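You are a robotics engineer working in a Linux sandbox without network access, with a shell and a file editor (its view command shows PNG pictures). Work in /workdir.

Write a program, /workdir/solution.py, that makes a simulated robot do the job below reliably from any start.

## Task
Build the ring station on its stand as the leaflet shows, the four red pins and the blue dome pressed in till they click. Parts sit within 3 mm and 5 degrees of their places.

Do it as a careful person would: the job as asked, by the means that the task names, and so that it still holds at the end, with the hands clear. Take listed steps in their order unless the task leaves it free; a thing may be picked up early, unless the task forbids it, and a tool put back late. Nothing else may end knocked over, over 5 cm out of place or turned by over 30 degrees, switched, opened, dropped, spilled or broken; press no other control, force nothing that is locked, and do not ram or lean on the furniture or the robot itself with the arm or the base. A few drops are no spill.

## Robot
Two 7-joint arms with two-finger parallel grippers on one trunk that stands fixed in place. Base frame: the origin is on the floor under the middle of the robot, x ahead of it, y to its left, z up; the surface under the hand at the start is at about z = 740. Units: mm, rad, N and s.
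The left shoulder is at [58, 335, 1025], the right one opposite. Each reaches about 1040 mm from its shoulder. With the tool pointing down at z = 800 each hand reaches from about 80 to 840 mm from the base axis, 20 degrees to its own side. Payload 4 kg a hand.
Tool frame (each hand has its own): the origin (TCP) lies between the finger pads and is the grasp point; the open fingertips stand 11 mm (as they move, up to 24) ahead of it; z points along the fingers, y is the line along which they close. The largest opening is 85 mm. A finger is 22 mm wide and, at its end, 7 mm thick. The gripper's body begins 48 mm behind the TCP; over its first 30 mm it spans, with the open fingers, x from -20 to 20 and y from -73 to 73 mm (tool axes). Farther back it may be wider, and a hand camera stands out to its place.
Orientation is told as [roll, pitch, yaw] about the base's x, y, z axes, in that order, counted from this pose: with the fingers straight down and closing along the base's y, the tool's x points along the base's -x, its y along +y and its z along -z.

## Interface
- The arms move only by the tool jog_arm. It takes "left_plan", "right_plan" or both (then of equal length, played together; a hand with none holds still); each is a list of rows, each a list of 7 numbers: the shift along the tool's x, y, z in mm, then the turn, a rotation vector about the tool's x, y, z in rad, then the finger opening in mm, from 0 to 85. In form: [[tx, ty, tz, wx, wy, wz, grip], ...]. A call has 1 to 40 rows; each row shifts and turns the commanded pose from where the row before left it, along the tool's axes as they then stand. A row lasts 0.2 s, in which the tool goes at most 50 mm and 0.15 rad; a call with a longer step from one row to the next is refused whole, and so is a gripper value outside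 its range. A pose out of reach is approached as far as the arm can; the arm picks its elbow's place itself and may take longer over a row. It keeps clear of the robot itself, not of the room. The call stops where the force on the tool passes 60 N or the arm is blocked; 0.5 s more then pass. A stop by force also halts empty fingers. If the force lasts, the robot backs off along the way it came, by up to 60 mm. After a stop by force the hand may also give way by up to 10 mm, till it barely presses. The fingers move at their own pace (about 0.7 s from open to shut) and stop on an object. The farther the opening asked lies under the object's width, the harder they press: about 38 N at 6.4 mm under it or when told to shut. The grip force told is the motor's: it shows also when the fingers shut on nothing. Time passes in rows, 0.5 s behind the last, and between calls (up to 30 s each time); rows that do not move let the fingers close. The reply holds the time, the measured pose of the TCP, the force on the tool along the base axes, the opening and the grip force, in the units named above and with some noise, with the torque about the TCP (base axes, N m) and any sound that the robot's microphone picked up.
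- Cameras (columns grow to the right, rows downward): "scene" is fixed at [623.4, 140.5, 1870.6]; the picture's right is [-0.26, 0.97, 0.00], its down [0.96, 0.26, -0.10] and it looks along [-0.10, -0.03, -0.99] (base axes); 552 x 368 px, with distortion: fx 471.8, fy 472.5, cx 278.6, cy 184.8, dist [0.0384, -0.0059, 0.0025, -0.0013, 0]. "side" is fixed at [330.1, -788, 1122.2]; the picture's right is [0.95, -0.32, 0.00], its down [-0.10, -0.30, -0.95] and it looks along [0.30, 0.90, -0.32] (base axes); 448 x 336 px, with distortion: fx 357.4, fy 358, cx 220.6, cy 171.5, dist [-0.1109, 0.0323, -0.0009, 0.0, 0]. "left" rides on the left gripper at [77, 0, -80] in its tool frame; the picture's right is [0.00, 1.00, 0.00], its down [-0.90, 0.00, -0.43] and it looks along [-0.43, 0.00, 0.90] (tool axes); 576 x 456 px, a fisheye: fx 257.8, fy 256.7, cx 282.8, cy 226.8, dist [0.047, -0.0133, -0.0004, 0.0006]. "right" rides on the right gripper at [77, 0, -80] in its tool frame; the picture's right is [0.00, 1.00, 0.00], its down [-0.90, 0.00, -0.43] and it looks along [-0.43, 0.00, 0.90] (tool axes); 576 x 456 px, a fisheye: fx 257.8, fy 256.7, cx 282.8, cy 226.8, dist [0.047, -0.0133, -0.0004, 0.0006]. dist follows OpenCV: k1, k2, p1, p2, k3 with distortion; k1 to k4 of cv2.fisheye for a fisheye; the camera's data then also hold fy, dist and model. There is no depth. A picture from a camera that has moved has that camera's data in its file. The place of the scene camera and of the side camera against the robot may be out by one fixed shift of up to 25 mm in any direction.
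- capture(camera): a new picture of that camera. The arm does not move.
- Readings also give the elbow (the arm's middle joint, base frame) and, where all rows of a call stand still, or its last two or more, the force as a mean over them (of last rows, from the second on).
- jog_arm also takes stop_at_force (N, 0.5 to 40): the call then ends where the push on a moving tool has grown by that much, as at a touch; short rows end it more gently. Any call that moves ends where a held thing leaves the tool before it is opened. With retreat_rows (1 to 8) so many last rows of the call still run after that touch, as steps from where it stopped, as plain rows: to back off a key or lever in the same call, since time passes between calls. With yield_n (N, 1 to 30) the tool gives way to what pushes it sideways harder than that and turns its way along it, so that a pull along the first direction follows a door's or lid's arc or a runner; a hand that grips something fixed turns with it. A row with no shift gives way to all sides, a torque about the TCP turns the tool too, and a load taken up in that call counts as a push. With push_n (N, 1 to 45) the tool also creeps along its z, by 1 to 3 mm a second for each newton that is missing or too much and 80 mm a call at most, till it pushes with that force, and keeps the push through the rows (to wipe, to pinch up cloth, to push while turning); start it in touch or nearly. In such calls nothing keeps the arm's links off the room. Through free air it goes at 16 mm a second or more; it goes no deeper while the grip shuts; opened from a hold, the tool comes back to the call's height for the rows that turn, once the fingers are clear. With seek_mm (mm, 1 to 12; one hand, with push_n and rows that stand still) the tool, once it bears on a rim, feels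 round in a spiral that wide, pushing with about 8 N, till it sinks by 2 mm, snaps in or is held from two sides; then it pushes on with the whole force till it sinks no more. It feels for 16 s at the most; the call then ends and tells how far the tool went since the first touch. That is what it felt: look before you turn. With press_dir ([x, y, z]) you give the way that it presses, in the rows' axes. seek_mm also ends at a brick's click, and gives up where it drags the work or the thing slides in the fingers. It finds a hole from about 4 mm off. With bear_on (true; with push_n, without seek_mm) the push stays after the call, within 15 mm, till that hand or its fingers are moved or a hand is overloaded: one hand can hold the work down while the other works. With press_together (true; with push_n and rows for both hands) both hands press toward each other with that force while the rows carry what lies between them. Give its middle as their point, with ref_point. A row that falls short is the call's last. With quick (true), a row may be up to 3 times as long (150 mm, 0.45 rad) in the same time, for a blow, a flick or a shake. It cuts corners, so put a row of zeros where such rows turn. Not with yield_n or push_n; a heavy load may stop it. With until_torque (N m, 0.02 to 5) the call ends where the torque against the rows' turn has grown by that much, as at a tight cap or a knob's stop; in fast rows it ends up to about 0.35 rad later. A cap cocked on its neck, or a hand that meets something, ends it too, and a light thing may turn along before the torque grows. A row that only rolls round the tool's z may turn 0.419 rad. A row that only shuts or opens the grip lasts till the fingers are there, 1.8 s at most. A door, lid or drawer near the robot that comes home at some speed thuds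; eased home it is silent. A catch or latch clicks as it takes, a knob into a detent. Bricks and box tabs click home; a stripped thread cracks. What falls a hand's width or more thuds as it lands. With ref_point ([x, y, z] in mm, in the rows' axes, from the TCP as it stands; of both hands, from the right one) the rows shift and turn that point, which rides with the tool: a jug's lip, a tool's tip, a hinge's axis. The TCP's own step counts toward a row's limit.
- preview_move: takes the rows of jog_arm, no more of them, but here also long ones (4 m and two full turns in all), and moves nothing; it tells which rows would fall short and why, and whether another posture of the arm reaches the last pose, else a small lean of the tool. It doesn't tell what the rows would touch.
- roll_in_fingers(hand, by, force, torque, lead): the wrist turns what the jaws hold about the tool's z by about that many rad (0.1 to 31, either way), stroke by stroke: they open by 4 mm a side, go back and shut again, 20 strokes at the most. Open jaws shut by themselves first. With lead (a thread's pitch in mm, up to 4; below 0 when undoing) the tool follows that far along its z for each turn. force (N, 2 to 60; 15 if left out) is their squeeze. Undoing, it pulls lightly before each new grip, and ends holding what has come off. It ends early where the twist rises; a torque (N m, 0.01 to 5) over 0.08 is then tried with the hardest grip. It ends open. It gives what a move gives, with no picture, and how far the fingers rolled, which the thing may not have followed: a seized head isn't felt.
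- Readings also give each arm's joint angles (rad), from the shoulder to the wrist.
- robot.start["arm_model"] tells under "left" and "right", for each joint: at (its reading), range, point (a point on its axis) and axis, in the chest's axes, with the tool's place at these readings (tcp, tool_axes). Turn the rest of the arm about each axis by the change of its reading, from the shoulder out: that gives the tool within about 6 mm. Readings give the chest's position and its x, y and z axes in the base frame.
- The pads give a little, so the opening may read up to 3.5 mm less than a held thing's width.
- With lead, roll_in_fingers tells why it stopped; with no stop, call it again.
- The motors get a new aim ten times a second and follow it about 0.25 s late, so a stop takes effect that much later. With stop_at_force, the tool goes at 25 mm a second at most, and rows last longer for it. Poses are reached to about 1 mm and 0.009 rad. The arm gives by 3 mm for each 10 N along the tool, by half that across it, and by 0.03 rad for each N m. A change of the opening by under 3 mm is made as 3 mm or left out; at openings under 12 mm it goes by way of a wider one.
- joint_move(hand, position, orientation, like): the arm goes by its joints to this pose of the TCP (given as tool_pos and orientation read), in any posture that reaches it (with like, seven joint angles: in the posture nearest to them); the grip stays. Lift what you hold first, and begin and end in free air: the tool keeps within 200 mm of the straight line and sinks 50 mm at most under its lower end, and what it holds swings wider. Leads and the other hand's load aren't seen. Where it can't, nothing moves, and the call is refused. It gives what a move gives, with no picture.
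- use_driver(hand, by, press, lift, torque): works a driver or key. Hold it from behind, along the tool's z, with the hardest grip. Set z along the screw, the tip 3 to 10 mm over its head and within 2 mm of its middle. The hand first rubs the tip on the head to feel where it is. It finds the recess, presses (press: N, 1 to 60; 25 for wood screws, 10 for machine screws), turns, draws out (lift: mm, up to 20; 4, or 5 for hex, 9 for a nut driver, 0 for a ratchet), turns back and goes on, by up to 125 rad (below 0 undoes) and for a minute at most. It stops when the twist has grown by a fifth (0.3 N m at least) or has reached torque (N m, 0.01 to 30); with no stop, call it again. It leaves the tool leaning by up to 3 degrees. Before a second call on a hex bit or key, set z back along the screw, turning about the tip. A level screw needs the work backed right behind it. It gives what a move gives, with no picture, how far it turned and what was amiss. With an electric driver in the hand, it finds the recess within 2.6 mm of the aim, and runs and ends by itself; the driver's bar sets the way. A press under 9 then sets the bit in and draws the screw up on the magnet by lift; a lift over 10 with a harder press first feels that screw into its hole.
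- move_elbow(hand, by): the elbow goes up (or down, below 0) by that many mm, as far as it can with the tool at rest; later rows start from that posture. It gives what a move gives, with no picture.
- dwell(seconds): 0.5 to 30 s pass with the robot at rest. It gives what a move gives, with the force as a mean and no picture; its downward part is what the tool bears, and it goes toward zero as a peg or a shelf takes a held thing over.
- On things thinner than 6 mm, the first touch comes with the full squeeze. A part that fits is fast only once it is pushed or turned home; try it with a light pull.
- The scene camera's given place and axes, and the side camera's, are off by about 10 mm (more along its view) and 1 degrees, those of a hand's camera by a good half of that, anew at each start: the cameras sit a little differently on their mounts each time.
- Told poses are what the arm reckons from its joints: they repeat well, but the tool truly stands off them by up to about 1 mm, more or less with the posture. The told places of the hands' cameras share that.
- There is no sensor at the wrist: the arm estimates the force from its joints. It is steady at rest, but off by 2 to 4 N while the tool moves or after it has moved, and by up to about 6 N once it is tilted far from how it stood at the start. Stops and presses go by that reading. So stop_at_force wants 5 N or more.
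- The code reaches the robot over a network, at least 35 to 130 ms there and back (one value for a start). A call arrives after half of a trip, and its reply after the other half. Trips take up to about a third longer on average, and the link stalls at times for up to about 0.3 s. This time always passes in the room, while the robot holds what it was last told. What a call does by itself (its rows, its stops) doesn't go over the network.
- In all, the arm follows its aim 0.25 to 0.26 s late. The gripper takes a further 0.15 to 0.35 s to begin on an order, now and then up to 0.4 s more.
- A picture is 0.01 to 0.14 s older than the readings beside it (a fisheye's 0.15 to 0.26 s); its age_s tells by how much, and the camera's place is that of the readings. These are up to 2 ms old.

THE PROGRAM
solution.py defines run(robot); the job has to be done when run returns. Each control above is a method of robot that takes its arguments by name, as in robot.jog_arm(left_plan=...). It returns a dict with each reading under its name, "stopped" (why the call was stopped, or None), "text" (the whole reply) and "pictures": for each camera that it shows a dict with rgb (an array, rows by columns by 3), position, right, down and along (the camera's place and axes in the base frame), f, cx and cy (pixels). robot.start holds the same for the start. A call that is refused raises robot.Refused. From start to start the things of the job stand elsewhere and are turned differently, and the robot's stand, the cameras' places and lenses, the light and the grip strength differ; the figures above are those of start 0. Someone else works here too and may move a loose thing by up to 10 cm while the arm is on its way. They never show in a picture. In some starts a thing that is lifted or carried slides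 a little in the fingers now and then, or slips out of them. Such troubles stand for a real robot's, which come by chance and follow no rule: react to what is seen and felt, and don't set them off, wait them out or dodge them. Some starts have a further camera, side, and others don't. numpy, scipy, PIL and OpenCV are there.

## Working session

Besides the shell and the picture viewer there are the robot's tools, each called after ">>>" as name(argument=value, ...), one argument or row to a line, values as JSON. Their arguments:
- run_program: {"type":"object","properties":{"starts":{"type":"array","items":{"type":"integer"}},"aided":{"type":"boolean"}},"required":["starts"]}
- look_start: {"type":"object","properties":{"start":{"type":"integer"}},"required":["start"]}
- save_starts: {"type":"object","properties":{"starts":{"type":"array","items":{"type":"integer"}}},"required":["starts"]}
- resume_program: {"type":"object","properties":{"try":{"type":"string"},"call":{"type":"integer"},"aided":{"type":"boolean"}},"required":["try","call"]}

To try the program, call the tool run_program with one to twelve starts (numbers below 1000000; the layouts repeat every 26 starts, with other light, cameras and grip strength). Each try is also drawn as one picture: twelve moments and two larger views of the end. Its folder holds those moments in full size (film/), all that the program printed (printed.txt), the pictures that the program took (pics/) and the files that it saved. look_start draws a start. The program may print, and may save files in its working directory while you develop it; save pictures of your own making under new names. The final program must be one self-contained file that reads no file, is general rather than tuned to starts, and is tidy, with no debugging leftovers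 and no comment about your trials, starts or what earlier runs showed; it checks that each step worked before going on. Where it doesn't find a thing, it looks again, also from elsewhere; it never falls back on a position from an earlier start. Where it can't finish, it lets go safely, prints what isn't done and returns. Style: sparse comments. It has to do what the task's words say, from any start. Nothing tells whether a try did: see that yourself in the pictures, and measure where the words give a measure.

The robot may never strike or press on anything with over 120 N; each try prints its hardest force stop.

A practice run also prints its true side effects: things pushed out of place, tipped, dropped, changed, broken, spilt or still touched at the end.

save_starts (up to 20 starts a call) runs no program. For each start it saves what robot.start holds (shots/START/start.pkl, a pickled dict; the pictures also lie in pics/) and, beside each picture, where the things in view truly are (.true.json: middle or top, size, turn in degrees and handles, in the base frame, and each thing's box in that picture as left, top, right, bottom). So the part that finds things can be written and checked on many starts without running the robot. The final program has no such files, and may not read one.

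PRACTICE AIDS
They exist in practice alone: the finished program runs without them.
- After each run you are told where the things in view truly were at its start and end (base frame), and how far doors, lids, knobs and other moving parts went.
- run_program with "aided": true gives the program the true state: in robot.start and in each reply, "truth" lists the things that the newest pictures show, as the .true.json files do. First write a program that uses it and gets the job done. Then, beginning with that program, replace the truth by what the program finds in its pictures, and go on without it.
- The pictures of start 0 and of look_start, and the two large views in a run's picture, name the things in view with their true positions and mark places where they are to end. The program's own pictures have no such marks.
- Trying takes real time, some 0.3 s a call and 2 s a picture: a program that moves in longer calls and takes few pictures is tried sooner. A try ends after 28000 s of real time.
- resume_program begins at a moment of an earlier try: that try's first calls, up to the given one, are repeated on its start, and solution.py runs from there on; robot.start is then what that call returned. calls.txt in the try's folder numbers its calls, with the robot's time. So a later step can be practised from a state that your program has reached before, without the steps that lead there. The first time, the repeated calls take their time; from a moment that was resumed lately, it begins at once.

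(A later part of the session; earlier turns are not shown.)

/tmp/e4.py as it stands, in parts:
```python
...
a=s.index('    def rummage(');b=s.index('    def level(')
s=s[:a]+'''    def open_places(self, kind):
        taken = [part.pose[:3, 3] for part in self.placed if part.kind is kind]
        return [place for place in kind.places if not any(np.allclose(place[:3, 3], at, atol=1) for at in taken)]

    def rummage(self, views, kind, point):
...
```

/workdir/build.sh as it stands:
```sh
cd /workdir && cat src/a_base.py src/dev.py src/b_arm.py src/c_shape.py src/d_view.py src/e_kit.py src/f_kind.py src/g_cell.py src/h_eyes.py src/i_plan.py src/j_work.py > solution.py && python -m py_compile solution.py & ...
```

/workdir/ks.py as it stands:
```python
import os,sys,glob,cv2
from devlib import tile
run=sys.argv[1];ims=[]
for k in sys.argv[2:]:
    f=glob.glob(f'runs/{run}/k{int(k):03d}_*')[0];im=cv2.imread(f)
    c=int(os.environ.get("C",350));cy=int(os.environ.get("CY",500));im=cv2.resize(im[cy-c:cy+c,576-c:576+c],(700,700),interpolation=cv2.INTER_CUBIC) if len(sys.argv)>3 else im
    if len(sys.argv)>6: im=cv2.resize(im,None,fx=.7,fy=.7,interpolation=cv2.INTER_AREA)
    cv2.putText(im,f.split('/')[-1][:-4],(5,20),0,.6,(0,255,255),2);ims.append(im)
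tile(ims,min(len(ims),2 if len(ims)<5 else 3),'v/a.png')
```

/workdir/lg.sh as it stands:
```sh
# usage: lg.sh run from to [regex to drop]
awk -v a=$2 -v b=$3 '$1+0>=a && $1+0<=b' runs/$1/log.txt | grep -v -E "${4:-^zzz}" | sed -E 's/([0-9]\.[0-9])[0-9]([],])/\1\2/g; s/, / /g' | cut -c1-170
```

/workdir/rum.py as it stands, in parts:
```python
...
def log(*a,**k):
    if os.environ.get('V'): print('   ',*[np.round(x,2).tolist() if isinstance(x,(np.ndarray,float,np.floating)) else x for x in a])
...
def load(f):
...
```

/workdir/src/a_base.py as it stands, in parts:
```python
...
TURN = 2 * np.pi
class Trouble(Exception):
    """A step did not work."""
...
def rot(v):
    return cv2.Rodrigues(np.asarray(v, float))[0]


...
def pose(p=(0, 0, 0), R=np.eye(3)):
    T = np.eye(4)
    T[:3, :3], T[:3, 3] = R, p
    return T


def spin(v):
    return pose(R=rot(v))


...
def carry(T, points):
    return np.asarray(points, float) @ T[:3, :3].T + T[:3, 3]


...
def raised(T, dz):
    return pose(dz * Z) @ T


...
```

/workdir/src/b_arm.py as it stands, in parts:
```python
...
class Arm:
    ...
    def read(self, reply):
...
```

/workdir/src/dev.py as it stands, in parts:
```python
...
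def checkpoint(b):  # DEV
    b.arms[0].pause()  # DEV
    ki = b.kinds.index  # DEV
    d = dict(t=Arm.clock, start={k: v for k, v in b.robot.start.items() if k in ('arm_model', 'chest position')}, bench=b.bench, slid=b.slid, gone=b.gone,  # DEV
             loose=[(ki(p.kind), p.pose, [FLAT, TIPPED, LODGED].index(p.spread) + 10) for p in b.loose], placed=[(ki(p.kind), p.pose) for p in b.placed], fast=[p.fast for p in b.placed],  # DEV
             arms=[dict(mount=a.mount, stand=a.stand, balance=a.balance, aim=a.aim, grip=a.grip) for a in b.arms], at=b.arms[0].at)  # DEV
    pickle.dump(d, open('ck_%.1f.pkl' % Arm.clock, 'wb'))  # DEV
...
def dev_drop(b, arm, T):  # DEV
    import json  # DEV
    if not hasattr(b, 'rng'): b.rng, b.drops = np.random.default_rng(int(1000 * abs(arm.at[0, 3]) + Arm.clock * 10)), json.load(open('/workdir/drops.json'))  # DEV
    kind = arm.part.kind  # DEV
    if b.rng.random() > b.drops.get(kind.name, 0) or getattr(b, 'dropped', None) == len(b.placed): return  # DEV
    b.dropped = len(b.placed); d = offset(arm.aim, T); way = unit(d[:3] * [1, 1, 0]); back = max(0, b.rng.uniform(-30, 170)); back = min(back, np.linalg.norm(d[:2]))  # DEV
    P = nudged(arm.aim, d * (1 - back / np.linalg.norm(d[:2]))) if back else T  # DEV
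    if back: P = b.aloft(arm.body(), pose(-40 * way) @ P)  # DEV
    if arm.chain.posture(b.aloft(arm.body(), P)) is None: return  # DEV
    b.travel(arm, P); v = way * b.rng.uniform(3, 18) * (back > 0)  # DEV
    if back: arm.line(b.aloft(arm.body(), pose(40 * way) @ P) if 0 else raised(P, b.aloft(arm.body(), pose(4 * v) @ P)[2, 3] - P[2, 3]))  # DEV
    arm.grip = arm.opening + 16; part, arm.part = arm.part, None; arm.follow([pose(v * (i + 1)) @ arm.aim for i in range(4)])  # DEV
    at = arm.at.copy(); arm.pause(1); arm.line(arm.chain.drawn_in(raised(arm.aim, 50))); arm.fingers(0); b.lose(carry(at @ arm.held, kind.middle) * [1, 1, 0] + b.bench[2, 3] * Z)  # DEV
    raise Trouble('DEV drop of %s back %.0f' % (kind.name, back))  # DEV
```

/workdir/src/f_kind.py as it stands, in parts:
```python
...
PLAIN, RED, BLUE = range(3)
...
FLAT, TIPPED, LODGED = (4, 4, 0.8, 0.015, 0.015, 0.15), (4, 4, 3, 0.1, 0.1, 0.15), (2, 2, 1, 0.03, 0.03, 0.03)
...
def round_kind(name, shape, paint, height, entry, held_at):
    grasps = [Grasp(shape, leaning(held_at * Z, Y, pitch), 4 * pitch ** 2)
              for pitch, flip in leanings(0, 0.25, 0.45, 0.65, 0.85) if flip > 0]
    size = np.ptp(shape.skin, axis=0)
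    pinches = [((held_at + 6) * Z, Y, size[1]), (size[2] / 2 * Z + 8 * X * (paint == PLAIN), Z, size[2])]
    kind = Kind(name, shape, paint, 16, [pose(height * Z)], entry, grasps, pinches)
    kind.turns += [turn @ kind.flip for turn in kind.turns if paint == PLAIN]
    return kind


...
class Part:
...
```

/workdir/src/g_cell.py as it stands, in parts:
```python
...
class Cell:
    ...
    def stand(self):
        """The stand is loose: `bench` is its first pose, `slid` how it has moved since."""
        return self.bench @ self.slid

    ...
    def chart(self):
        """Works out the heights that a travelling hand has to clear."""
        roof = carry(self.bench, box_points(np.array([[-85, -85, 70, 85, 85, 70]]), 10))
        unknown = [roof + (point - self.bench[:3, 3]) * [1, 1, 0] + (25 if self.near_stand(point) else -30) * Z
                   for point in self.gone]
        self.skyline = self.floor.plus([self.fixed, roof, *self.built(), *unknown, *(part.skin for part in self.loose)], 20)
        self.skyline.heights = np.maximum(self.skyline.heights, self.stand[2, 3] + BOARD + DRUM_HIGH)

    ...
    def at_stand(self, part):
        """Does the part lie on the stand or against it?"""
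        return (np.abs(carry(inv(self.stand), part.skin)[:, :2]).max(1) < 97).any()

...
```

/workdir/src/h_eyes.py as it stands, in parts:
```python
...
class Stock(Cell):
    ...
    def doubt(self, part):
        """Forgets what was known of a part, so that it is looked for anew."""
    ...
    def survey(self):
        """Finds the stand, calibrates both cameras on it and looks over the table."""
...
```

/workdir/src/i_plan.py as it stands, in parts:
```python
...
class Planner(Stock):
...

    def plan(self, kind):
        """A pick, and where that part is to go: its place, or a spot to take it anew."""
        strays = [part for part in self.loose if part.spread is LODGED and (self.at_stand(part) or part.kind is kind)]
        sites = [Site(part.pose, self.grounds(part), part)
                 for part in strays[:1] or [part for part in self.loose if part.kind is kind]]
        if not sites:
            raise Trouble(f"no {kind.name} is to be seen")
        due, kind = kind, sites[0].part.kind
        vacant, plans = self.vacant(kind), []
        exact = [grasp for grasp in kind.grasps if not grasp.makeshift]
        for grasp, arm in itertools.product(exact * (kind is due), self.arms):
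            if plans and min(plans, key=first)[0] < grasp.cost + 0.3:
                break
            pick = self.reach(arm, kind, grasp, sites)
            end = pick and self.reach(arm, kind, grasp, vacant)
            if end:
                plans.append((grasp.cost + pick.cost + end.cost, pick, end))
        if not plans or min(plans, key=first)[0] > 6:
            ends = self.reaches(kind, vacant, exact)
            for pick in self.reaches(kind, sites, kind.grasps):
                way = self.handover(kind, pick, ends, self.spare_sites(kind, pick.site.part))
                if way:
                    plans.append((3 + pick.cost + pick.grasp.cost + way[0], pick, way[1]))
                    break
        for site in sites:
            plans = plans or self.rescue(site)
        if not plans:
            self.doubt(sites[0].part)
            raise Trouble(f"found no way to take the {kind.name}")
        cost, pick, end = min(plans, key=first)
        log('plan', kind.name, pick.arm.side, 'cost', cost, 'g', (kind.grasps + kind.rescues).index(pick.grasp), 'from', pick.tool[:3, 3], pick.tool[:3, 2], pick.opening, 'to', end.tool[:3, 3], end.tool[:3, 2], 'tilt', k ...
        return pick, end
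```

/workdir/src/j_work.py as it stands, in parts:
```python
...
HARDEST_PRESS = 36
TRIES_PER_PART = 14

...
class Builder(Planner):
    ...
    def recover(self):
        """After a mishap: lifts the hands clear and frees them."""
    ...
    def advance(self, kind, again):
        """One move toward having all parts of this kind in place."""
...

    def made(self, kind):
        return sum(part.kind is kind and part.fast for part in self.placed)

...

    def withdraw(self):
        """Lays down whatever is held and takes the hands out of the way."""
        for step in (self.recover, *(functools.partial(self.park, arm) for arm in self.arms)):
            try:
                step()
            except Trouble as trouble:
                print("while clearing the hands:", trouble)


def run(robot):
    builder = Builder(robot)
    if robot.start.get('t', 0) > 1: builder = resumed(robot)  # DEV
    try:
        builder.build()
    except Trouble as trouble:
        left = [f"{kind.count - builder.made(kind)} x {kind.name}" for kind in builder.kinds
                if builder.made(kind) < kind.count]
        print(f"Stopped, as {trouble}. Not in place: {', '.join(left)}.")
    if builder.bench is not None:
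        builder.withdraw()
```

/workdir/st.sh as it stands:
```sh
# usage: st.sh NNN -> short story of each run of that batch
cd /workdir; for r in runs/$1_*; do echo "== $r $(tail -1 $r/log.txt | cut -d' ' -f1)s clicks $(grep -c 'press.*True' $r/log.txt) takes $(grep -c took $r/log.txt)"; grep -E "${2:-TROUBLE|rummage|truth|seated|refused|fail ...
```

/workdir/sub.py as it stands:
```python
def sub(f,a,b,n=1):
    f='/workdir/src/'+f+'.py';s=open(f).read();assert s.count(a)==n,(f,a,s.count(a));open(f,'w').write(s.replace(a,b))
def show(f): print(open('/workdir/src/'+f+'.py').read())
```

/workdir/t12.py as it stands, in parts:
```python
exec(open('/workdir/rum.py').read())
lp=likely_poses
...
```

>>> run_program(
  starts=[113,114,115,116],
  aided=true,
)

```text
start 113: the program ran to its end; ended at 1469 s after 877 calls; force stops 0; side effects: none; picture: runs/020_start113/film.png
truly, at the start (base frame, mm): grey curved beam middle [315.0, 44.0, 746.0], turned -120.0 degrees; white curved beam middle [444.0, -253.0, 753.0], turned -5.0 degrees; grey curved beam middle [603.0, 144.0, 755.0], turned -92.0 degrees; white curved beam middle [517.0, -376.0, 756.0], turned -98.0 degrees; grey curved beam middle [516.0, 137.0, 755.0], turned -89.0 degrees; white curved beam middle [586.0, -232.0, 756.0], turned 126.0 degrees; grey curved beam middle [731.0, 143.0, 755.0], turned -93.0 degrees; white curved beam middle [731.0, -241.0, 756.0], turned -93.0 degrees; spoke cross middle [727.0, 332.0, 756.0], turned -47.0 degrees; striped drum middle [534.0, 362.0, 762.0], turned -56.0 degrees; red pin middle [645.0, -413.0, 756.0], turned -120.0 degrees; red pin middle [801.0, -442.0, 747.0], turned 159.0 degrees; red pin middle [660.0, -191.0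, 756.0], turned -30.0 degrees; red pin middle [658.0, -500.0, 747.0], turned -111.0 degrees; blue dome middle [595.0, -435.0, 760.0], turned -1.0 degrees; project board middle [628.0, -50.0, 762.0], turned -90.0 degrees
truly, at the end (base frame, mm): grey curved beam middle [672.0, -99.0, 787.0], turned -135.0 degrees; white curved beam middle [692.0, -50.0, 801.0], turned -90.0 degrees; grey curved beam middle [574.0, -1.0, 787.0], turned 45.0 degrees; white curved beam middle [623.0, 19.0, 801.0], turned 0.0 degrees; grey curved beam middle [574.0, -99.0, 787.0], turned 135.0 degrees; white curved beam middle [623.0, -120.0, 801.0], turned 180.0 degrees; grey curved beam middle [672.0, -1.0, 787.0], turned -45.0 degrees; white curved beam middle [554.0, -50.0, 801.0], turned 90.0 degrees; spoke cross middle [623.0, -50.0, 788.0], turned -90.0 degrees; striped drum middle [624.0, -50.0, 807.0], turned -69.0 degrees; red pin middle [689.0, -6.0, 796.0], turned -175.0 degrees; red pin middle [667.0, -117.0, 796.0], turned 94.0 degrees; red pin middle [578.0, 16.0, 796.0], turned 140.0 degrees; red pin middle [556.0, -95.0, 796.0], turned -94.0 degrees; blue dome middle [623.0, -50.0, 831.0], turned 33.0 degrees

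start 114: the program ran to its end; ended at 1635 s after 906 calls; force stops 0; side effects: none; picture: runs/020_start114/film.png
truly, at the start (base frame, mm): grey curved beam middle [583.0, 571.0, 746.0], turned -155.0 degrees; white curved beam middle [664.0, -99.0, 756.0], turned -85.0 degrees; grey curved beam middle [483.0, 83.0, 755.0], turned -99.0 degrees; white curved beam middle [604.0, -176.0, 756.0], turned 86.0 degrees; grey curved beam middle [667.0, 291.0, 755.0], turned -89.0 degrees; white curved beam middle [806.0, -280.0, 753.0], turned 28.0 degrees; grey curved beam middle [731.0, 293.0, 755.0], turned -93.0 degrees; white curved beam middle [731.0, -91.0, 756.0], turned -93.0 degrees; spoke cross middle [753.0, 511.0, 756.0], turned 107.0 degrees; striped drum middle [538.0, 415.0, 762.0], turned 65.0 degrees; red pin middle [468.0, -225.0, 749.0], turned 31.0 degrees; red pin middle [529.0, -140.0, 756.0], turned -129.0 degrees; red pin middle [495.0, -129.0, 756.0], turned 50.0 degrees; red pin middle [743.0, -180.0, 756.0], turned 89.0 degrees; blue dome middle [541.0, -240.0, 760.0], turned 83.0 degrees; ring stand middle [623.0, 100.0, 788.0], turned -90.0 degrees
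truly, at the end (base frame, mm): grey curved beam middle [575.0, 51.0, 787.0], turned 135.0 degrees; white curved beam middle [554.0, 100.0, 801.0], turned 90.0 degrees; grey curved beam middle [673.0, 51.0, 787.0], turned -135.0 degrees; white curved beam middle [624.0, 30.0, 801.0], turned 180.0 degrees; grey curved beam middle [673.0, 149.0, 787.0], turned -45.0 degrees; white curved beam middle [624.0, 169.0, 801.0], turned 0.0 degrees; grey curved beam middle [575.0, 149.0, 787.0], turned 45.0 degrees; white curved beam middle [693.0, 100.0, 801.0], turned -90.0 degrees; spoke cross middle [624.0, 100.0, 788.0], turned 90.0 degrees; striped drum middle [624.0, 100.0, 807.0], turned 42.0 degrees; red pin middle [668.0, 33.0, 796.0], turned -46.0 degrees; red pin middle [579.0, 166.0, 796.0], turned 71.0 degrees; red pin middle [557.0, 55.0, 796.0], turned 25.0 degrees; red pin middle [690.0, 145.0, 796.0], turned 179.0 degrees; blue dome middle [624.0, 100.0, 831.0], turned 69.0 degrees

start 115: the program ran to its end; ended at 1283 s after 751 calls; force stops 0; side effects: none; picture: runs/020_start115/film.png
truly, at the start (base frame, mm): grey curved beam middle [503.0, 255.0, 755.0], turned 41.0 degrees; white curved beam middle [508.0, -145.0, 756.0], turned 69.0 degrees; grey curved beam middle [412.0, 82.0, 746.0], turned 82.0 degrees; white curved beam middle [558.0, -367.0, 756.0], turned 8.0 degrees; grey curved beam middle [494.0, 448.0, 755.0], turned 88.0 degrees; white curved beam middle [816.0, -314.0, 753.0], turned -15.0 degrees; grey curved beam middle [731.0, 243.0, 755.0], turned -93.0 degrees; white curved beam middle [708.0, -125.0, 756.0], turned 132.0 degrees; spoke cross middle [699.0, 460.0, 756.0], turned -153.0 degrees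; striped drum middle [649.0, 324.0, 762.0], turned 95.0 degrees; red pin middle [481.0, -307.0, 752.0], turned 164.0 degrees; red pin middle [594.0, -238.0, 756.0], turned 169.0 degrees; red pin middle [643.0, -349.0, 756.0], turned 100.0 degrees; red pin middle [748.0, -247.0, 756.0], turned -172.0 degrees; blue dome middle [636.0, -440.0, 751.0], turned 171.0 degrees; project board middle [628.0, 50.0, 762.0], turned -90.0 degrees
truly, at the end (base frame, mm): grey curved beam middle [670.0, 97.0, 787.0], turned -45.0 degrees; white curved beam middle [619.0, -21.0, 801.0], turned 179.0 degrees; grey curved beam middle [570.0, 0.0, 787.0], turned 134.0 degrees; white curved beam middle [551.0, 50.0, 801.0], turned 89.0 degrees; grey curved beam middle [669.0, -1.0, 787.0], turned -136.0 degrees; white curved beam middle [621.0, 118.0, 801.0], turned 0.0 degrees; grey curved beam middle [572.0, 98.0, 787.0], turned 44.0 degrees; white curved beam middle [689.0, 48.0, 801.0], turned -90.0 degrees; spoke cross middle [620.0, 49.0, 788.0], turned 180.0 degrees; striped drum middle [620.0, 49.0, 807.0], turned 65.0 degrees; red pin middle [664.0, -18.0, 796.0], turned -21.0 degrees; red pin middle [553.0, 5.0, 796.0], turned -49.0 degrees; red pin middle [687.0, 93.0, 796.0], turned 175.0 degrees; red pin middle [576.0, 116.0, 796.0], turned 146.0 degrees; blue dome middle [620.0, 49.0, 831.0], turned -126.0 degrees

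start 116: the program ran to its end; ended at 1831 s after 1001 calls; force stops 0; side effects: none; picture: runs/020_start116/film.png
truly, at the start (base frame, mm): grey curved beam middle [505.0, 409.0, 755.0], turned -84.0 degrees; white curved beam middle [469.0, -119.0, 755.0], turned 176.0 degrees; grey curved beam middle [614.0, 282.0, 755.0], turned -89.0 degrees; white curved beam middle [603.0, -140.0, 756.0], turned -92.0 degrees; grey curved beam middle [667.0, 241.0, 755.0], turned -89.0 degrees; white curved beam middle [667.0, -143.0, 756.0], turned -89.0 degrees; grey curved beam middle [765.0, 313.0, 755.0], turned 21.0 degrees; white curved beam middle [530.0, -248.0, 756.0], turned 177.0 degrees; spoke cross middle [625.0, 451.0, 756.0], turned 7.0 degrees; striped drum middle [497.0, 191.0, 762.0], turned -97.0 degrees; red pin middle [412.0, -46.0, 747.0], turned -67.0 degrees; red pin middle [553.0, -369.0, 752.0], turned -84.0 degrees; red pin middle [753.0, -298.0, 756.0], turned 178.0 degrees; red pin middle [727.0, -399.0, 747.0], turned -97.0 degrees; blue dome middle [844.0, -265.0, 751.0], turned 136.0 degrees; project board middle [628.0, 50.0, 762.0], turned -90.0 degrees
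truly, at the end (base frame, mm): grey curved beam middle [575.0, 0.0, 787.0], turned 135.0 degrees; white curved beam middle [624.0, -21.0, 801.0], turned 179.0 degrees; grey curved beam middle [673.0, -1.0, 787.0], turned -136.0 degrees; white curved beam middle [625.0, 118.0, 801.0], turned 0.0 degrees; grey curved beam middle [575.0, 98.0, 787.0], turned 45.0 degrees; white curved beam middle [693.0, 48.0, 801.0], turned -91.0 degrees; grey curved beam middle [673.0, 97.0, 787.0], turned -46.0 degrees; white curved beam middle [555.0, 49.0, 801.0], turned 90.0 degrees; spoke cross middle [624.0, 49.0, 788.0], turned 1.0 degrees; striped drum middle [590.0, 82.0, 782.0], turned -132.0 degrees; red pin middle [580.0, 115.0, 796.0], turned 116.0 degrees; red pin middle [668.0, -18.0, 796.0], turned -14.0 degrees; red pin middle [557.0, 4.0, 796.0], turned 95.0 degrees; red pin middle [691.0, 93.0, 796.0], turned -67.0 degrees; blue dome middle [844.0, -265.0, 751.0], turned 136.0 degrees
Stopped, as found no way to take the drum. Not in place: 1 x drum, 1 x blue dome.
```

```bash
cd /workdir; W=135 sh st.sh 020 "TROUBLE|truth \[\(|seated|wiggle|lost" | sed -E "s/curved //g; s/striped //; s/TROUBLE/T/; s/DEV drop of/DROP/"
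```

```text
== runs/020_start113 1461s clicks 5 takes 26
466 T DROP red pin back 109
496 truth [('red pin' [363 -127 745] 96 82)]
540  wiggle [1.6 0.1 -0.2] [-1.8 -0.4 10] None
554  wiggle [1 0.5 -0.4] [-0.1 -1.1 9.8] None
572  wiggle [2 0.1 -0.1] [0.7 -2 9.8] None
574 T the red pin did not go onto its place
618 truth [('red pin' [394 -3 747] 120 90)]
758 T DROP red pin back 11
790 truth [('red pin' [579 16 796] 140 0) ('red pin' [638 -85 769] 132 90)]
853 truth [('red pin' [579 16 796] 140 0) ('red pin' [388 8 747] -90 90)]
967 truth [('red pin' [405 -10 745] -160 82) ('red pin' [579 16 796] 140 0) ('red pin' [557 -95 796] -94 0)]
1003 T DROP red pin back 0
1029 truth [('red pin' [691 -6 819] -40 4) ('red pin' [579 16 796] 140 0) ('red pin' [557 -95 796] -94 0)]
1162 truth [('red pin' [405 -8 747] 30 90) ('red pin' [578 16 796] 140 0) ('red pin' [556 -95 796] -94 0)]
1297 T DROP drum back 125
1322 truth [('drum' [595 84 762] -81 0)]
1385 T DROP blue dome back 163
1413 truth [('blue dome' [608 -231 760] 11 0)]
== runs/020_start114 1626s clicks 5 takes 27
146 T the grey beam slipped out of the fingers
178 truth [('grey beam' [575 52 808] 135 16)]
326 T the fingers did not get hold of the grey beam
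352 truth [('grey beam' [505 567 746] -155 0)]
609 T DROP red pin back 5
637 truth [('red pin' [517 18 761] 87 105)]
758 T DROP red pin back 63
787 truth [('red pin' [580 79 769] -46 90) ('red pin' [557 55 796] 25 0)]
852 truth [('red pin' [394 -8 747] -31 90) ('red pin' [557 55 796] 25 0)]
958 T the red pin slipped out of the fingers
982 truth [('red pin' [579 166 796] 70 0) ('red pin' [557 55 796] 25 0) ('red pin' [410 -79 747] -178 90)]
1139 truth [('red pin' [412 -21 747] 29 90) ('red pin' [579 166 796] 71 0) ('red pin' [557 55 796] 25 0)]
1164 T DROP red pin back 111
1194 truth [('red pin' [579 166 796] 71 0) ('red pin' [557 55 796] 25 0) ('red pin' [690 145 796] 179 0)]
1290 T DROP spoke cross back 166
1314 truth [('spoke cross' [684 293 756] 97 0)]
1374 T DROP drum back 169
1398 truth [('drum' [571 292 762] 56 0)]
1464 T DROP blue dome back 0
1490 truth [('blue dome' [624 100 833] -120 0)]
1561 truth [('blue dome' [400 1 751] -125 0)]
== runs/020_start115 1275s clicks 5 takes 21
441 T DROP red pin back 120
468 truth [('red pin' [481 -307 752] 159 104) ('red pin' [594 -188 756] -157 90) ('red pin' [748 -247 756] -172 90)]
626 T DROP red pin back 78
655 truth [('red pin' [520 -86 756] -136 90) ('red pin' [557 5 796] -49 0)]
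798 truth [('red pin' [557 5 796] -49 0) ('red pin' [395 -9 747] 150 90)]
933 truth [('red pin' [553 5 796] -49 0) ('red pin' [423 8 747] -81 90)]
1029 T DROP spoke cross back 100
1055 truth [('spoke cross' [649 201 763] -157 6)]
1157 T DROP drum back 0
1183 truth [('drum' [620 49 807] 65 0)]
1183 seated drum
1218 T DROP blue dome back 0
1254 truth [('blue dome' [620 49 833] -127 0)]
1254 seated blue dome
== runs/020_start116 1820s clicks 4 takes 22
533 T DROP red pin back 0
563 truth [('red pin' [578 116 796] 117 0) ('red pin' [555 6 819] 102 4)]
620  wiggle [0.6 -0.4 -0.2] [1.1 -0.2 9.4] None
634  wiggle [1 -0.3 -0.5] [0.3 -0.4 9.8] None
649  wiggle [1 -1.2 -0.4] [0.1 0 10.9] None
651 T the red pin did not go onto its place
699 truth [('red pin' [578 116 796] 117 0) ('red pin' [560 -120 756] -91 90)]
850 T DROP red pin back 59
880 truth [('red pin' [578 116 796] 117 0) ('red pin' [668 -17 796] -14 0) ('red pin' [664 61 769] 27 90)]
943 truth [('red pin' [580 115 796] 116 0) ('red pin' [381 -14 747] -50 90)]
1074 truth [('red pin' [580 115 796] 116 0) ('red pin' [399 10 747] 180 90)]
1098 T DROP red pin back 142
1120 truth [('red pin' [580 115 796] 116 0) ('red pin' [393 11 747] 3 90)]
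1215 T DROP spoke cross back 63
1242 truth [('spoke cross' [615 210 763] -1 6)]
1341 T DROP drum back 44
1366 truth [('drum' [590 82 782] -132 90)]
1366 T found no way to take the drum
1398 truth [('drum' [590 82 782] -132 90)]
1398 T found no way to take the drum
1436 truth [('drum' [590 82 782] -132 90)]
1436 T found no way to take the drum
1471 truth [('drum' [590 82 782] -132 90)]
1471 T found no way to take the drum
1504 truth [('drum' [590 82 782] -132 90)]
1504 T found no way to take the drum
1543 truth [('drum' [590 82 782] -132 90)]
1543 T found no way to take the drum
1577 truth [('drum' [590 82 782] -132 90)]
1577 T found no way to take the drum
1610 truth [('drum' [590 82 782] -132 90)]
1610 T found no way to take the drum
1648 truth [('drum' [590 82 782] -132 90)]
1648 T found no way to take the drum
1682 truth [('drum' [590 82 782] -132 90)]
1682 T found no way to take the drum
1715 truth [('drum' [590 82 782] -132 90)]
1715 T found no way to take the drum
1754 truth [('drum' [590 82 782] -132 90)]
1754 T found no way to take the drum
1788 truth [('drum' [590 82 782] -132 90)]
1788 T found no way to take the drum
1820 truth [('drum' [590 82 782] -132 90)]
1820 T found no way to take the drum
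```

```bash
cd /workdir; sh lg.sh 020_start113 496 560 "step|rummage|truth" | cut -c1-150 | head -24; echo; sh lg.sh 020_start116 563 625 "step|rummage|truth" | cut -c1-150; ls runs/020_start113/k* | awk -F_ '{t=$NF+0; if (t>=497 && t<=540) print}';  ls runs/020_start116/k* | awk -F_ '{t=$NF+0; if (t>=564 && t<=620 || t==1366) print}'
```

```text
496  stand 0.74 6020 [0.3 -0.1 0.3 -0.0 -0.0 -0.1]
496 found red pin [369.6 -126.3 746.5] 0.02
496 plan red pin right cost 0.64 g 6 from [384.5 -124.6 767.4] [-0.5 -0.0 -0.8] 25.75 to [669.1 -6.1 833.4] [0.8 -0.0 -0.5] tilt 1.57
514  feel 8 [-0.0 -0.1 0.3] [-0.1 -2.1 0.1] False
516  took [-1.4 -0.0 0.0] opening 14.1 38.4 [-0.1 -2.1 -0.1]
527  hand 0.66 70 [-0.4 0.0 -0.4 0.0 2.1 0.1]
527  stand 0.74 314 [0.1 -0.3 0.1 0.0 -0.0 0.0]
527  miss [0.5 -0.0 -45.8 -0.5 2.0 0.4]
529  hand 0.65 69 [-0.2 0.0 -0.4 -0.0 4.0 0.0]
529  stand 0.77 330 [-0.2 -0.0 0.0 0.0 -0.0 0.1]
529  miss [-0.6 0.5 -38.1 0.7 2.6 -0.3]
532  hand 0.64 70 [-0.3 0.1 -0.4 0.0 3.3 0.1]
532  stand 0.77 356 [0.1 0.1 0.2 0.0 -0.0 0.0]
532  miss [-0.1 0.0 -37.2 -0.3 -1.1 -0.2]
536  feel 8 [-1.4 0.1 -22.6] [-0.9 0.0 4.2] True
540  wiggle [1.6 0.1 -0.2] [-1.8 -0.4 10.0] None
543  hand 0.63 70 [-0.3 0.1 -0.4 0.0 3.3 0.1]
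543  stand 0.76 366 [-0.3 -0.2 0.2 -0.0 -0.1 0.2]
543  miss [0.1 0.1 -38.6 0.1 0.0 0.9]
545  hand 0.61 70 [-0.3 0.1 -0.4 0.0 3.0 0.1]
545  stand 0.76 354 [-0.0 0.3 0.2 -0.0 -0.1 -0.0]
545  miss [-0.0 -0.5 -37.6 -0.5 -0.4 -0.6]
549  feel 8 [-0.9 -0.0 -18.5] [0.7 0.0 5.2] True
554  wiggle [1.0 0.5 -0.4] [-0.1 -1.1 9.8] None

563  stand 0.74 5660 [0.2 -0.0 0.0 -0.3 -0.0 0.2]
563 found red pin [555.6 7.0 826.7] 1.49
563 plan red pin left cost 0.57 g 9 from [543.8 -11.1 841.0] [0.4 0.7 -0.5] 25.75 to [694.9 114.9 833.1] [-0.2 -0.8 -0.5] tilt 1.57
587  feel 8 [-0.4 -1.0 0.9] [-1.1 -2.1 1.2] False
588  took [0.6 1.1 -0.3] opening 14.0 40.8 [-1.1 -2.2 1.5]
588  loose [0.0 0.0 0.0]
592  feel 7 [-0.4 -0.9 -0.2] [0.2 -2.0 0.1] False
594 refused 2 it found no way there; nothing moved [1.0 0.9 0.0 0.8 0.8 1.7 1.0] [-0.0 1.1 0.0 0.4 -0.9 1.8 -1.3]
594 refused 1 it found no way there; nothing moved [1.0 0.9 0.0 0.8 0.8 1.7 1.0] [0.4 1.0 0.0 0.6 -0.0 1.7 -0.1]
599 refused 1 it found no way there; nothing moved [0.4 1.0 -0.0 0.6 -0.0 1.8 -0.1] [-0.0 1.1 0.0 0.4 -0.9 1.8 -1.3]
607  hand 0.69 107 [-0.3 -0.0 -0.8 0.0 -1.0 -0.4]
607  stand 0.63 1552 [0.0 -0.1 0.2 0.2 -0.1 0.0]
607  miss [-0.5 -0.9 -46.6 1.3 -0.6 -0.3]
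609  hand 0.67 107 [-0.7 -0.0 -0.4 0.0 -1.6 -0.0]
609  stand 0.61 1410 [-0.2 0.1 0.2 0.2 -0.2 0.1]
609  miss [0.0 0.8 -37.2 0.5 0.3 0.7]
612  hand 0.66 107 [-0.7 -0.0 -0.5 0.0 -0.8 -0.1]
612  stand 0.6 1483 [0.5 0.1 0.5 0.2 -0.2 -0.0]
612  miss [-0.0 -0.1 -38.2 -1.1 -0.4 -0.2]
615  feel 8 [-0.4 0.0 -25.5] [0.9 -1.4 2.7] True
620  wiggle [0.6 -0.4 -0.2] [1.1 -0.2 9.4] None
623  hand 0.67 107 [-1.3 0.0 -0.0 0.0 -1.2 -0.1]
623  stand 0.61 1382 [-0.3 -0.0 0.3 0.2 -0.3 0.2]
623  miss [0.2 0.9 -37.3 0.7 0.0 -0.1]
625  hand 0.65 107 [-0.9 -0.0 -0.3 0.0 -0.8 -0.1]
625  stand 0.6 1437 [0.0 -0.0 0.3 0.2 -0.2 0.0]
625  miss [0.2 -0.2 -38.3 -0.5 0.2 -0.1]
runs/020_start113/k042_pick_511.jpg
runs/020_start113/k043_hand_527.jpg
runs/020_start113/k044_hand_529.jpg
runs/020_start113/k045_hand_532.jpg
runs/020_start116/k040_pick_579.jpg
runs/020_start116/k041_hand_607.jpg
runs/020_start116/k042_hand_609.jpg
runs/020_start116/k043_hand_612.jpg
runs/020_start116/k099_rum_1366.jpg
runs/020_start116/k100_rum_1366.jpg
runs/020_start116/k101_rum_1366.jpg
runs/020_start116/k102_rum_1366.jpg
```

```bash
cd /workdir; grep "^496" runs/020_start113/log.txt | cut -c1-200 | grep rummage; python - <<'EOF'
import cv2,glob,numpy as np
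ims=[]
for run,k,c,cy in (('020_start113',42,200,520),('020_start113',45,200,520),('020_start116',40,200,480),('020_start116',43,200,420)):
    f=glob.glob(f'runs/{run}/k{k:03d}_*')[0];im=cv2.imread(f)
    im=cv2.resize(im[cy-c:cy+c,576-c:576+c],(600,600),interpolation=cv2.INTER_CUBIC);cv2.putText(im,f[5:-4],(5,20),0,.6,(0,255,255),2);ims.append(im)
cv2.imwrite('v/a.png',np.vstack([np.hstack(ims[:2]),np.hstack(ims[2:])]))
EOF
```

```text
496 rummage red pin [(np.float64(0.2), [677.0, -10.0, 779.0]), (np.float64(0.2), [683.0, -10.0, 773.0]), (np.float64(0.13), [671.0, -16.0, 790.0])]
```

View /workdir/v/a.png

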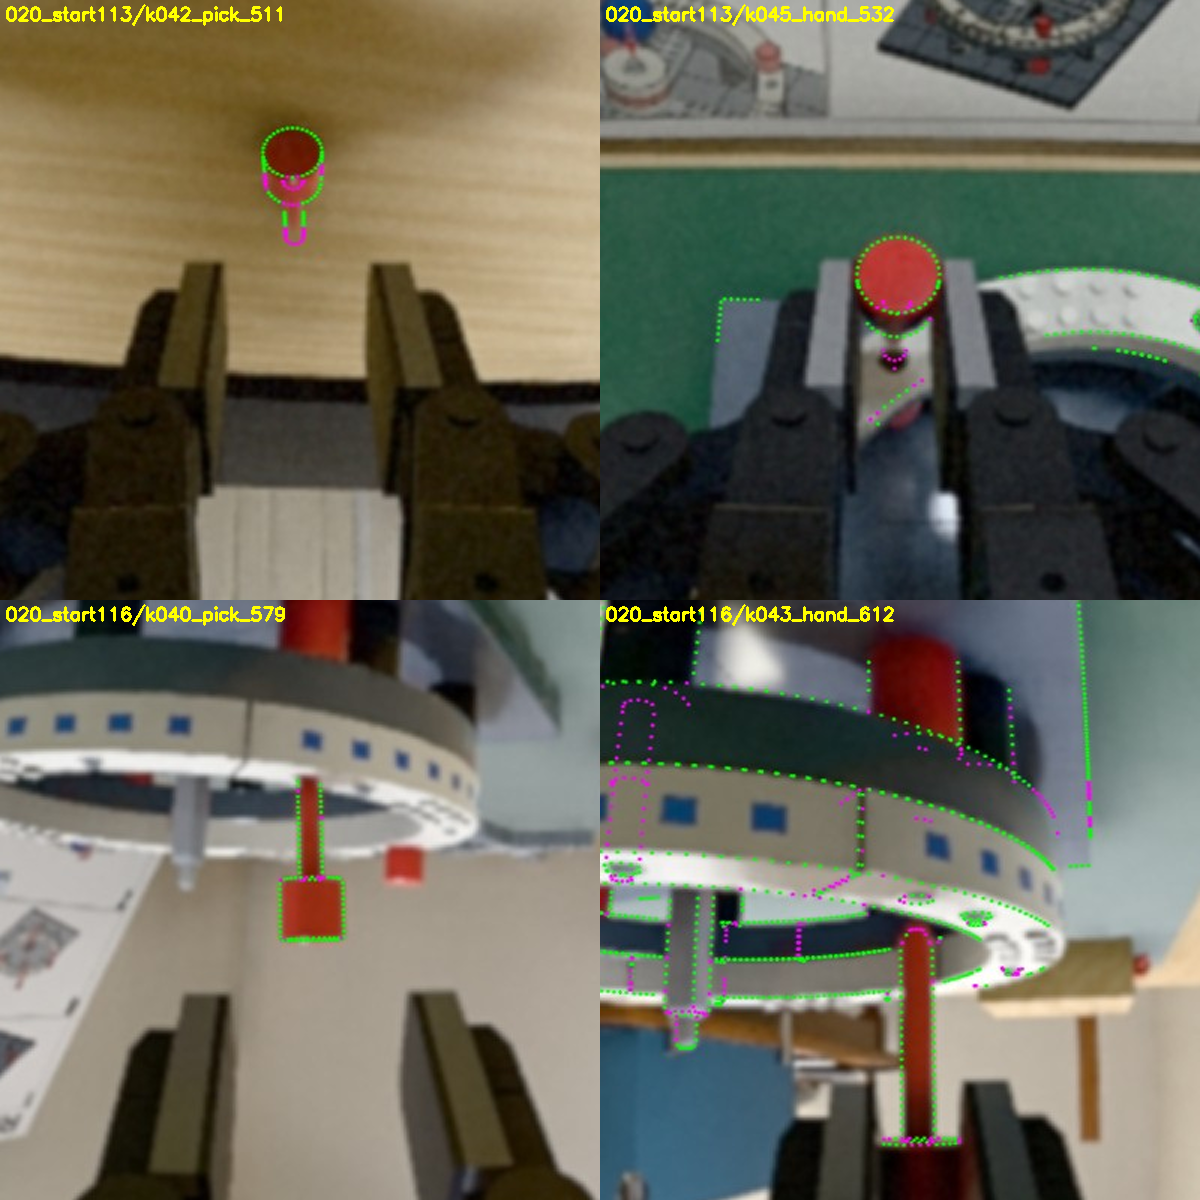

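```bash
cd /workdir; C=220 CY=470 python ks.py 020_start116 99 100 101 102; python -c "
import cv2;im=cv2.imread('v/a.png');cv2.imwrite('v/a.png',cv2.resize(im,None,fx=.7,fy=.7,interpolation=cv2.INTER_AREA))"; grep "found drum" runs/020_start116/log.txt | head -4
```

```text
104 found drum [497.48, 190.51, 762.2] 0.01
1366 found drum [591.27, 82.28, 781.85] 1.57
1398 found drum [590.96, 81.89, 782.02] 1.58
1436 found drum [591.31, 82.39, 782.2] 1.56
```

View /workdir/v/a.png

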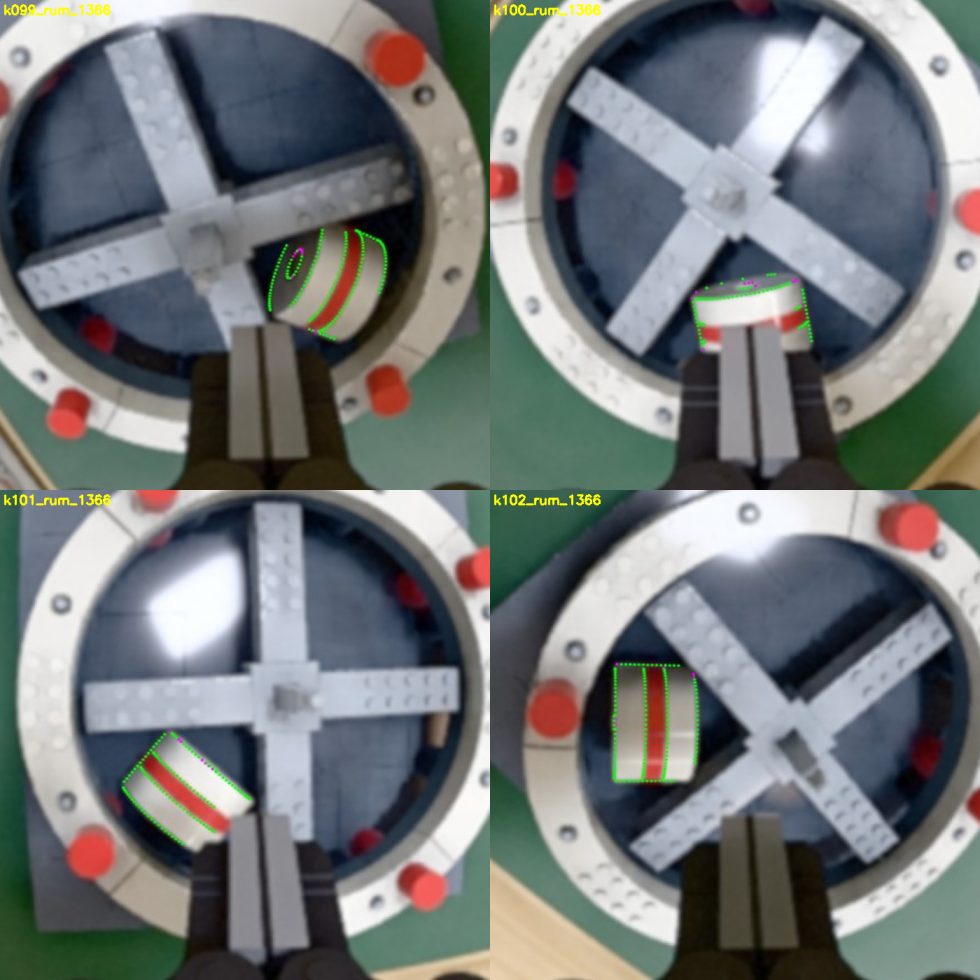

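```bash
cd /workdir; cat > /tmp/e6.py <<'EOF'
import sys,re;sys.path.insert(0,'/workdir')
from sub import sub
sub('i_plan','''        for grasp, arm in itertools.product(exact * (kind is due), self.arms):''',
'''        for grasp, arm in itertools.product(exact if kind is due and len(strays) < 2 else [], self.arms):''')
sub('i_plan','''        if not plans:
            self.doubt(sites[0].part)
''','''        if not plans and self.at_stand(sites[0].part) and self.unstack():
            return self.plan(due)
        if not plans:
            self.doubt(sites[0].part)
''')
sub('i_plan','''    def plan(self, kind):
''','''    def unstack(self):
        """Marks the drum, or else the cross, to be lifted off again, as it bars the way to a fallen part."""
        if not self.placed or self.placed[-1].kind not in self.kinds[3:5]:
            return False
        top = self.placed.pop()
        log('unstack', top.kind.name)  # DEV
        self.loose.insert(0, Part(top.kind, self.stand @ top.pose, LODGED))
        return True

    def plan(self, kind):
''')
s=open('/workdir/src/j_work.py').read()
a=s.index('    def made(');b=s.index('    def withdraw(')
s=s[:a]+'''    def lacking(self):
        """A kind for each part that is not yet in place, in the order of the steps."""
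        return [kind for kind in self.kinds
                for _ in range(kind.count - sum(part.kind is kind and part.fast for part in self.placed))]

    def build(self):
        if self.bench is None: self.survey()  # DEV
        fewest, tries, trouble = len(self.lacking()), 0, None
        while self.lacking():
            before = self.lacking()
            if tries > TRIES_PER_PART:
                raise trouble or Trouble(f"the {before[0].name} could not be brought to its place")
            try:
                if trouble:
                    self.recover()
                trouble = None
                checkpoint(self)  # DEV
                self.advance(before[0], tries)
            except Trouble as mishap:
                log('TROUBLE', mishap)  # DEV
                trouble = mishap
            tries += 1
            if self.lacking() != before:
                self.snags.clear()
            if len(self.lacking()) < fewest:
                fewest, tries = len(self.lacking()), 0

'''+s[b:]
s=s.replace('''        left = [f"{kind.count - builder.made(kind)} x {kind.name}" for kind in builder.kinds
                if builder.made(kind) < kind.count]
''','''        left = [f"{count} x {kind.name}" for kind, count in collections.Counter(builder.lacking()).items()]
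''').replace('TRIES_PER_PART = 14','TRIES_PER_PART = 18')
open('/workdir/src/j_work.py','w').write(s)
sub('f_kind','''    pinches = [((held_at + 6) * Z, Y, size[1]), (size[2] / 2 * Z + 8 * X * (paint == PLAIN), Z, size[2])]
''','''    pinches = [(np.array([aside, 0, level]), Y, size[1]) for aside, level in ((0, held_at + 6), (-7, held_at + 6), (7, held_at + 6), (0, size[2] - 8))]
    pinches += [(np.array([aside, 0, size[2] / 2]), Z, size[2]) for aside in ((8, 12) if paint == PLAIN else (0,))]
''')
EOF
python /tmp/e6.py; sh build.sh
cat > t14.py <<'EOF'
# coverage of drum/dome fallen in the ring
exec(open('/workdir/rum.py').read())
b,d,views=load('runs/020_start116/rum_1366.pkl');kind=b.kinds[int(sys.argv[1])];rng=np.random.default_rng(1)
from scipy.spatial import cKDTree
placed=list(b.placed)+([Part(b.kinds[4],b.kinds[4].places[0])] if kind is b.kinds[5] else [])
st=b.shape.skin;tree=cKDTree(np.vstack([st[st[:,2]>1]]+[p.skin for p in placed]));loose=[p for p in b.loose if p.kind is not kind]
for tip in eval(sys.argv[2]):
  rest=spin(tip*X);rest=raised(rest,-carry(rest,kind.shape.skin)[:,2].min());res=[]
  while len(res)<int(sys.argv[3]):
    p=rng.uniform(-60,60,2);T=pose([*p,0],rot(rng.uniform(0,TURN)*Z))@rest;sk=carry(T,kind.shape.skin)
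    if np.hypot(*carry(T,kind.middle)[:2])>62 or tree.query(sk[::3])[0].min()<1.2: continue
    part=Part(kind,b.stand@T,LODGED);b.loose=loose+[part];b.placed=list(placed);b.gone=[];b.chart();t0=time.time();story=''
    try:
        while True:
            due=b.lacking()[0];pick,end=b.plan(due)
            if pick.site.part is part: story+='ok%d%s'%((kind.grasps+kind.rescues).index(pick.grasp),'m' if pick.grasp.makeshift else '');break
            story+=pick.site.part.kind.name[-4:]+'>';q=pick.site.part;q.pose=end.site.pose@end.turn;q.spread=FLAT;b.chart()
    except Trouble as e: story+='NO'
    res.append('r%.0f %s %.0fs'%(np.hypot(*carry(T,kind.middle)[:2]),story,time.time()-t0))
  print(kind.name,tip,'; '.join(res),flush=True)
EOF
(python t14.py 4 "(0,1.571)" 8 > /tmp/a.txt 2>&1 & python t14.py 5 "(0,1.571,3.14,2.2)" 5 > /tmp/b.txt 2>&1; wait); cat /tmp/a.txt /tmp/b.txt
```

```text
1952 solution.py
drum 0 r51 ross>ok0 5s; r45 ross>ok1 5s; r51 ross>ok0 4s; r48 ross>ok1 5s; r48 ross>ok79m 9s; r46 ross>ok1 5s; r50 ross>ok298m 7s; r45 ross>ok1 5s
drum 1.571 r47 ok461m 3s; r43 ok458m 3s; r51 ross>ok155m 7s; r45 ok458m 2s; r46 ross>ok144m 7s; r45 ok458m 3s; r47 ross>ok402m 7s; r43 ok459m 2s
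blue dome 0 r40 drum>ross>ok1 13s; r46 drum>ross>ok1 13s; r49 drum>ross>ok1 13s; r57 drum>ross>ok258m 14s; r51 drum>ross>ok2 12s
blue dome 1.571 r54 drum>ross>NO 12s; r42 drum>ross>ok189m 12s; r40 drum>ross>ok304m 12s; r48 drum>ross>ok195m 12s; r51 drum>ross>ok355m 13s
blue dome 3.14 r51 drum>ross>ok70m 13s; r43 drum>ross>ok28m 15s; r37 drum>ross>ok128m 15s; r55 drum>ross>ok270m 14s; r51 drum>ross>ok70m 13s
blue dome 2.2 r45 drum>ross>ok292m 12s; r49 drum>ross>ok54m 12s; r45 drum>ross>ok226m 12s; r52 drum>ross>ok311m 11s; r48 drum>ross>ok106m 11s
```

```bash
cd /workdir; sed -i "s/back = max(0, b.rng.uniform(-30, 170))/back = max(0, b.rng.uniform(*b.drops.get('back', (-30, 170))))/; s/v = way \* b.rng.uniform(3, 18) \* (back > 0)/v = way * b.rng.uniform(*b.drops.get('v', (3, 18))) * (back > 0)/; s/getattr(b, 'dropped', None) == len(b.placed): return/len(b.placed) in b.__dict__.setdefault('dropped', set()): return/; s/b.dropped = len(b.placed); d/b.dropped.add(len(b.placed)); d/" src/dev.py; sh build.sh; echo '{"blue dome":1,"back":[40,52],"v":[0.1,1]}' > drops.json; ls runs/020_start116/ck_13*; cat rs.sh; sh rs.sh 020_start116 1350
```

```text
1952 solution.py
runs/020_start116/ck_1321.7.pkl
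runs/020_start116/ck_1344.9.pkl
runs/020_start116/ck_1375.5.pkl
# usage: rs.sh run time  -> chooses the last checkpoint at or before that time, prints its call
cd /workdir; f=$(ls runs/$1/ck_*.pkl | sed -E 's/.*ck_(.*)\.pkl/\1/' | sort -n | awk -v t=$2 '$1<=t+0.6' | tail -1)
echo /workdir/runs/$1/ck_$f.pkl > resume.txt; grep " $f s dwell" runs/$1/calls.txt
764 1344.9 s dwell
```

>>> resume_program(
  try="020_start116",
  call=764,
  aided=true,
)

```text
start 116: the program ran to its end; ended at 3235 s after 1013 calls; force stops 0; side effects: none; picture: runs/021_start116/film.png
truly, at the start (base frame, mm): grey curved beam middle [505.0, 409.0, 755.0], turned -84.0 degrees; white curved beam middle [469.0, -119.0, 755.0], turned 176.0 degrees; grey curved beam middle [614.0, 282.0, 755.0], turned -89.0 degrees; white curved beam middle [603.0, -140.0, 756.0], turned -92.0 degrees; grey curved beam middle [667.0, 241.0, 755.0], turned -89.0 degrees; white curved beam middle [667.0, -143.0, 756.0], turned -89.0 degrees; grey curved beam middle [765.0, 313.0, 755.0], turned 21.0 degrees; white curved beam middle [530.0, -248.0, 756.0], turned 177.0 degrees; spoke cross middle [625.0, 451.0, 756.0], turned 7.0 degrees; striped drum middle [497.0, 191.0, 762.0], turned -97.0 degrees; red pin middle [412.0, -46.0, 747.0], turned -67.0 degrees; red pin middle [553.0, -369.0, 752.0], turned -84.0 degrees; red pin middle [753.0, -298.0, 756.0], turned 178.0 degrees; red pin middle [727.0, -399.0, 747.0], turned -97.0 degrees; blue dome middle [844.0, -265.0, 751.0], turned 136.0 degrees; project board middle [628.0, 50.0, 762.0], turned -90.0 degrees
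truly, at the end (base frame, mm): grey curved beam middle [585.0, 2.0, 787.0], turned 131.0 degrees; white curved beam middle [633.0, -22.0, 801.0], turned 175.0 degrees; grey curved beam middle [683.0, -6.0, 787.0], turned -140.0 degrees; white curved beam middle [644.0, 116.0, 801.0], turned -5.0 degrees; grey curved beam middle [593.0, 100.0, 787.0], turned 41.0 degrees; white curved beam middle [707.0, 42.0, 801.0], turned -95.0 degrees; grey curved beam middle [691.0, 92.0, 787.0], turned -50.0 degrees; white curved beam middle [569.0, 53.0, 801.0], turned 85.0 degrees; spoke cross middle [581.0, -151.0, 756.0], turned 60.0 degrees; striped drum middle [401.0, 0.0, 753.0], turned -171.0 degrees; red pin middle [599.0, 117.0, 796.0], turned 112.0 degrees; red pin middle [677.0, -23.0, 796.0], turned -51.0 degrees; red pin middle [445.0, 22.0, 747.0], turned 6.0 degrees; red pin middle [465.0, 0.0, 749.0], turned 158.0 degrees; blue dome middle [844.0, -265.0, 751.0], turned 136.0 degrees
Stopped, as the spoke cross did not go onto its place. Not in place: 1 x spoke cross, 1 x drum, 1 x blue dome.
```

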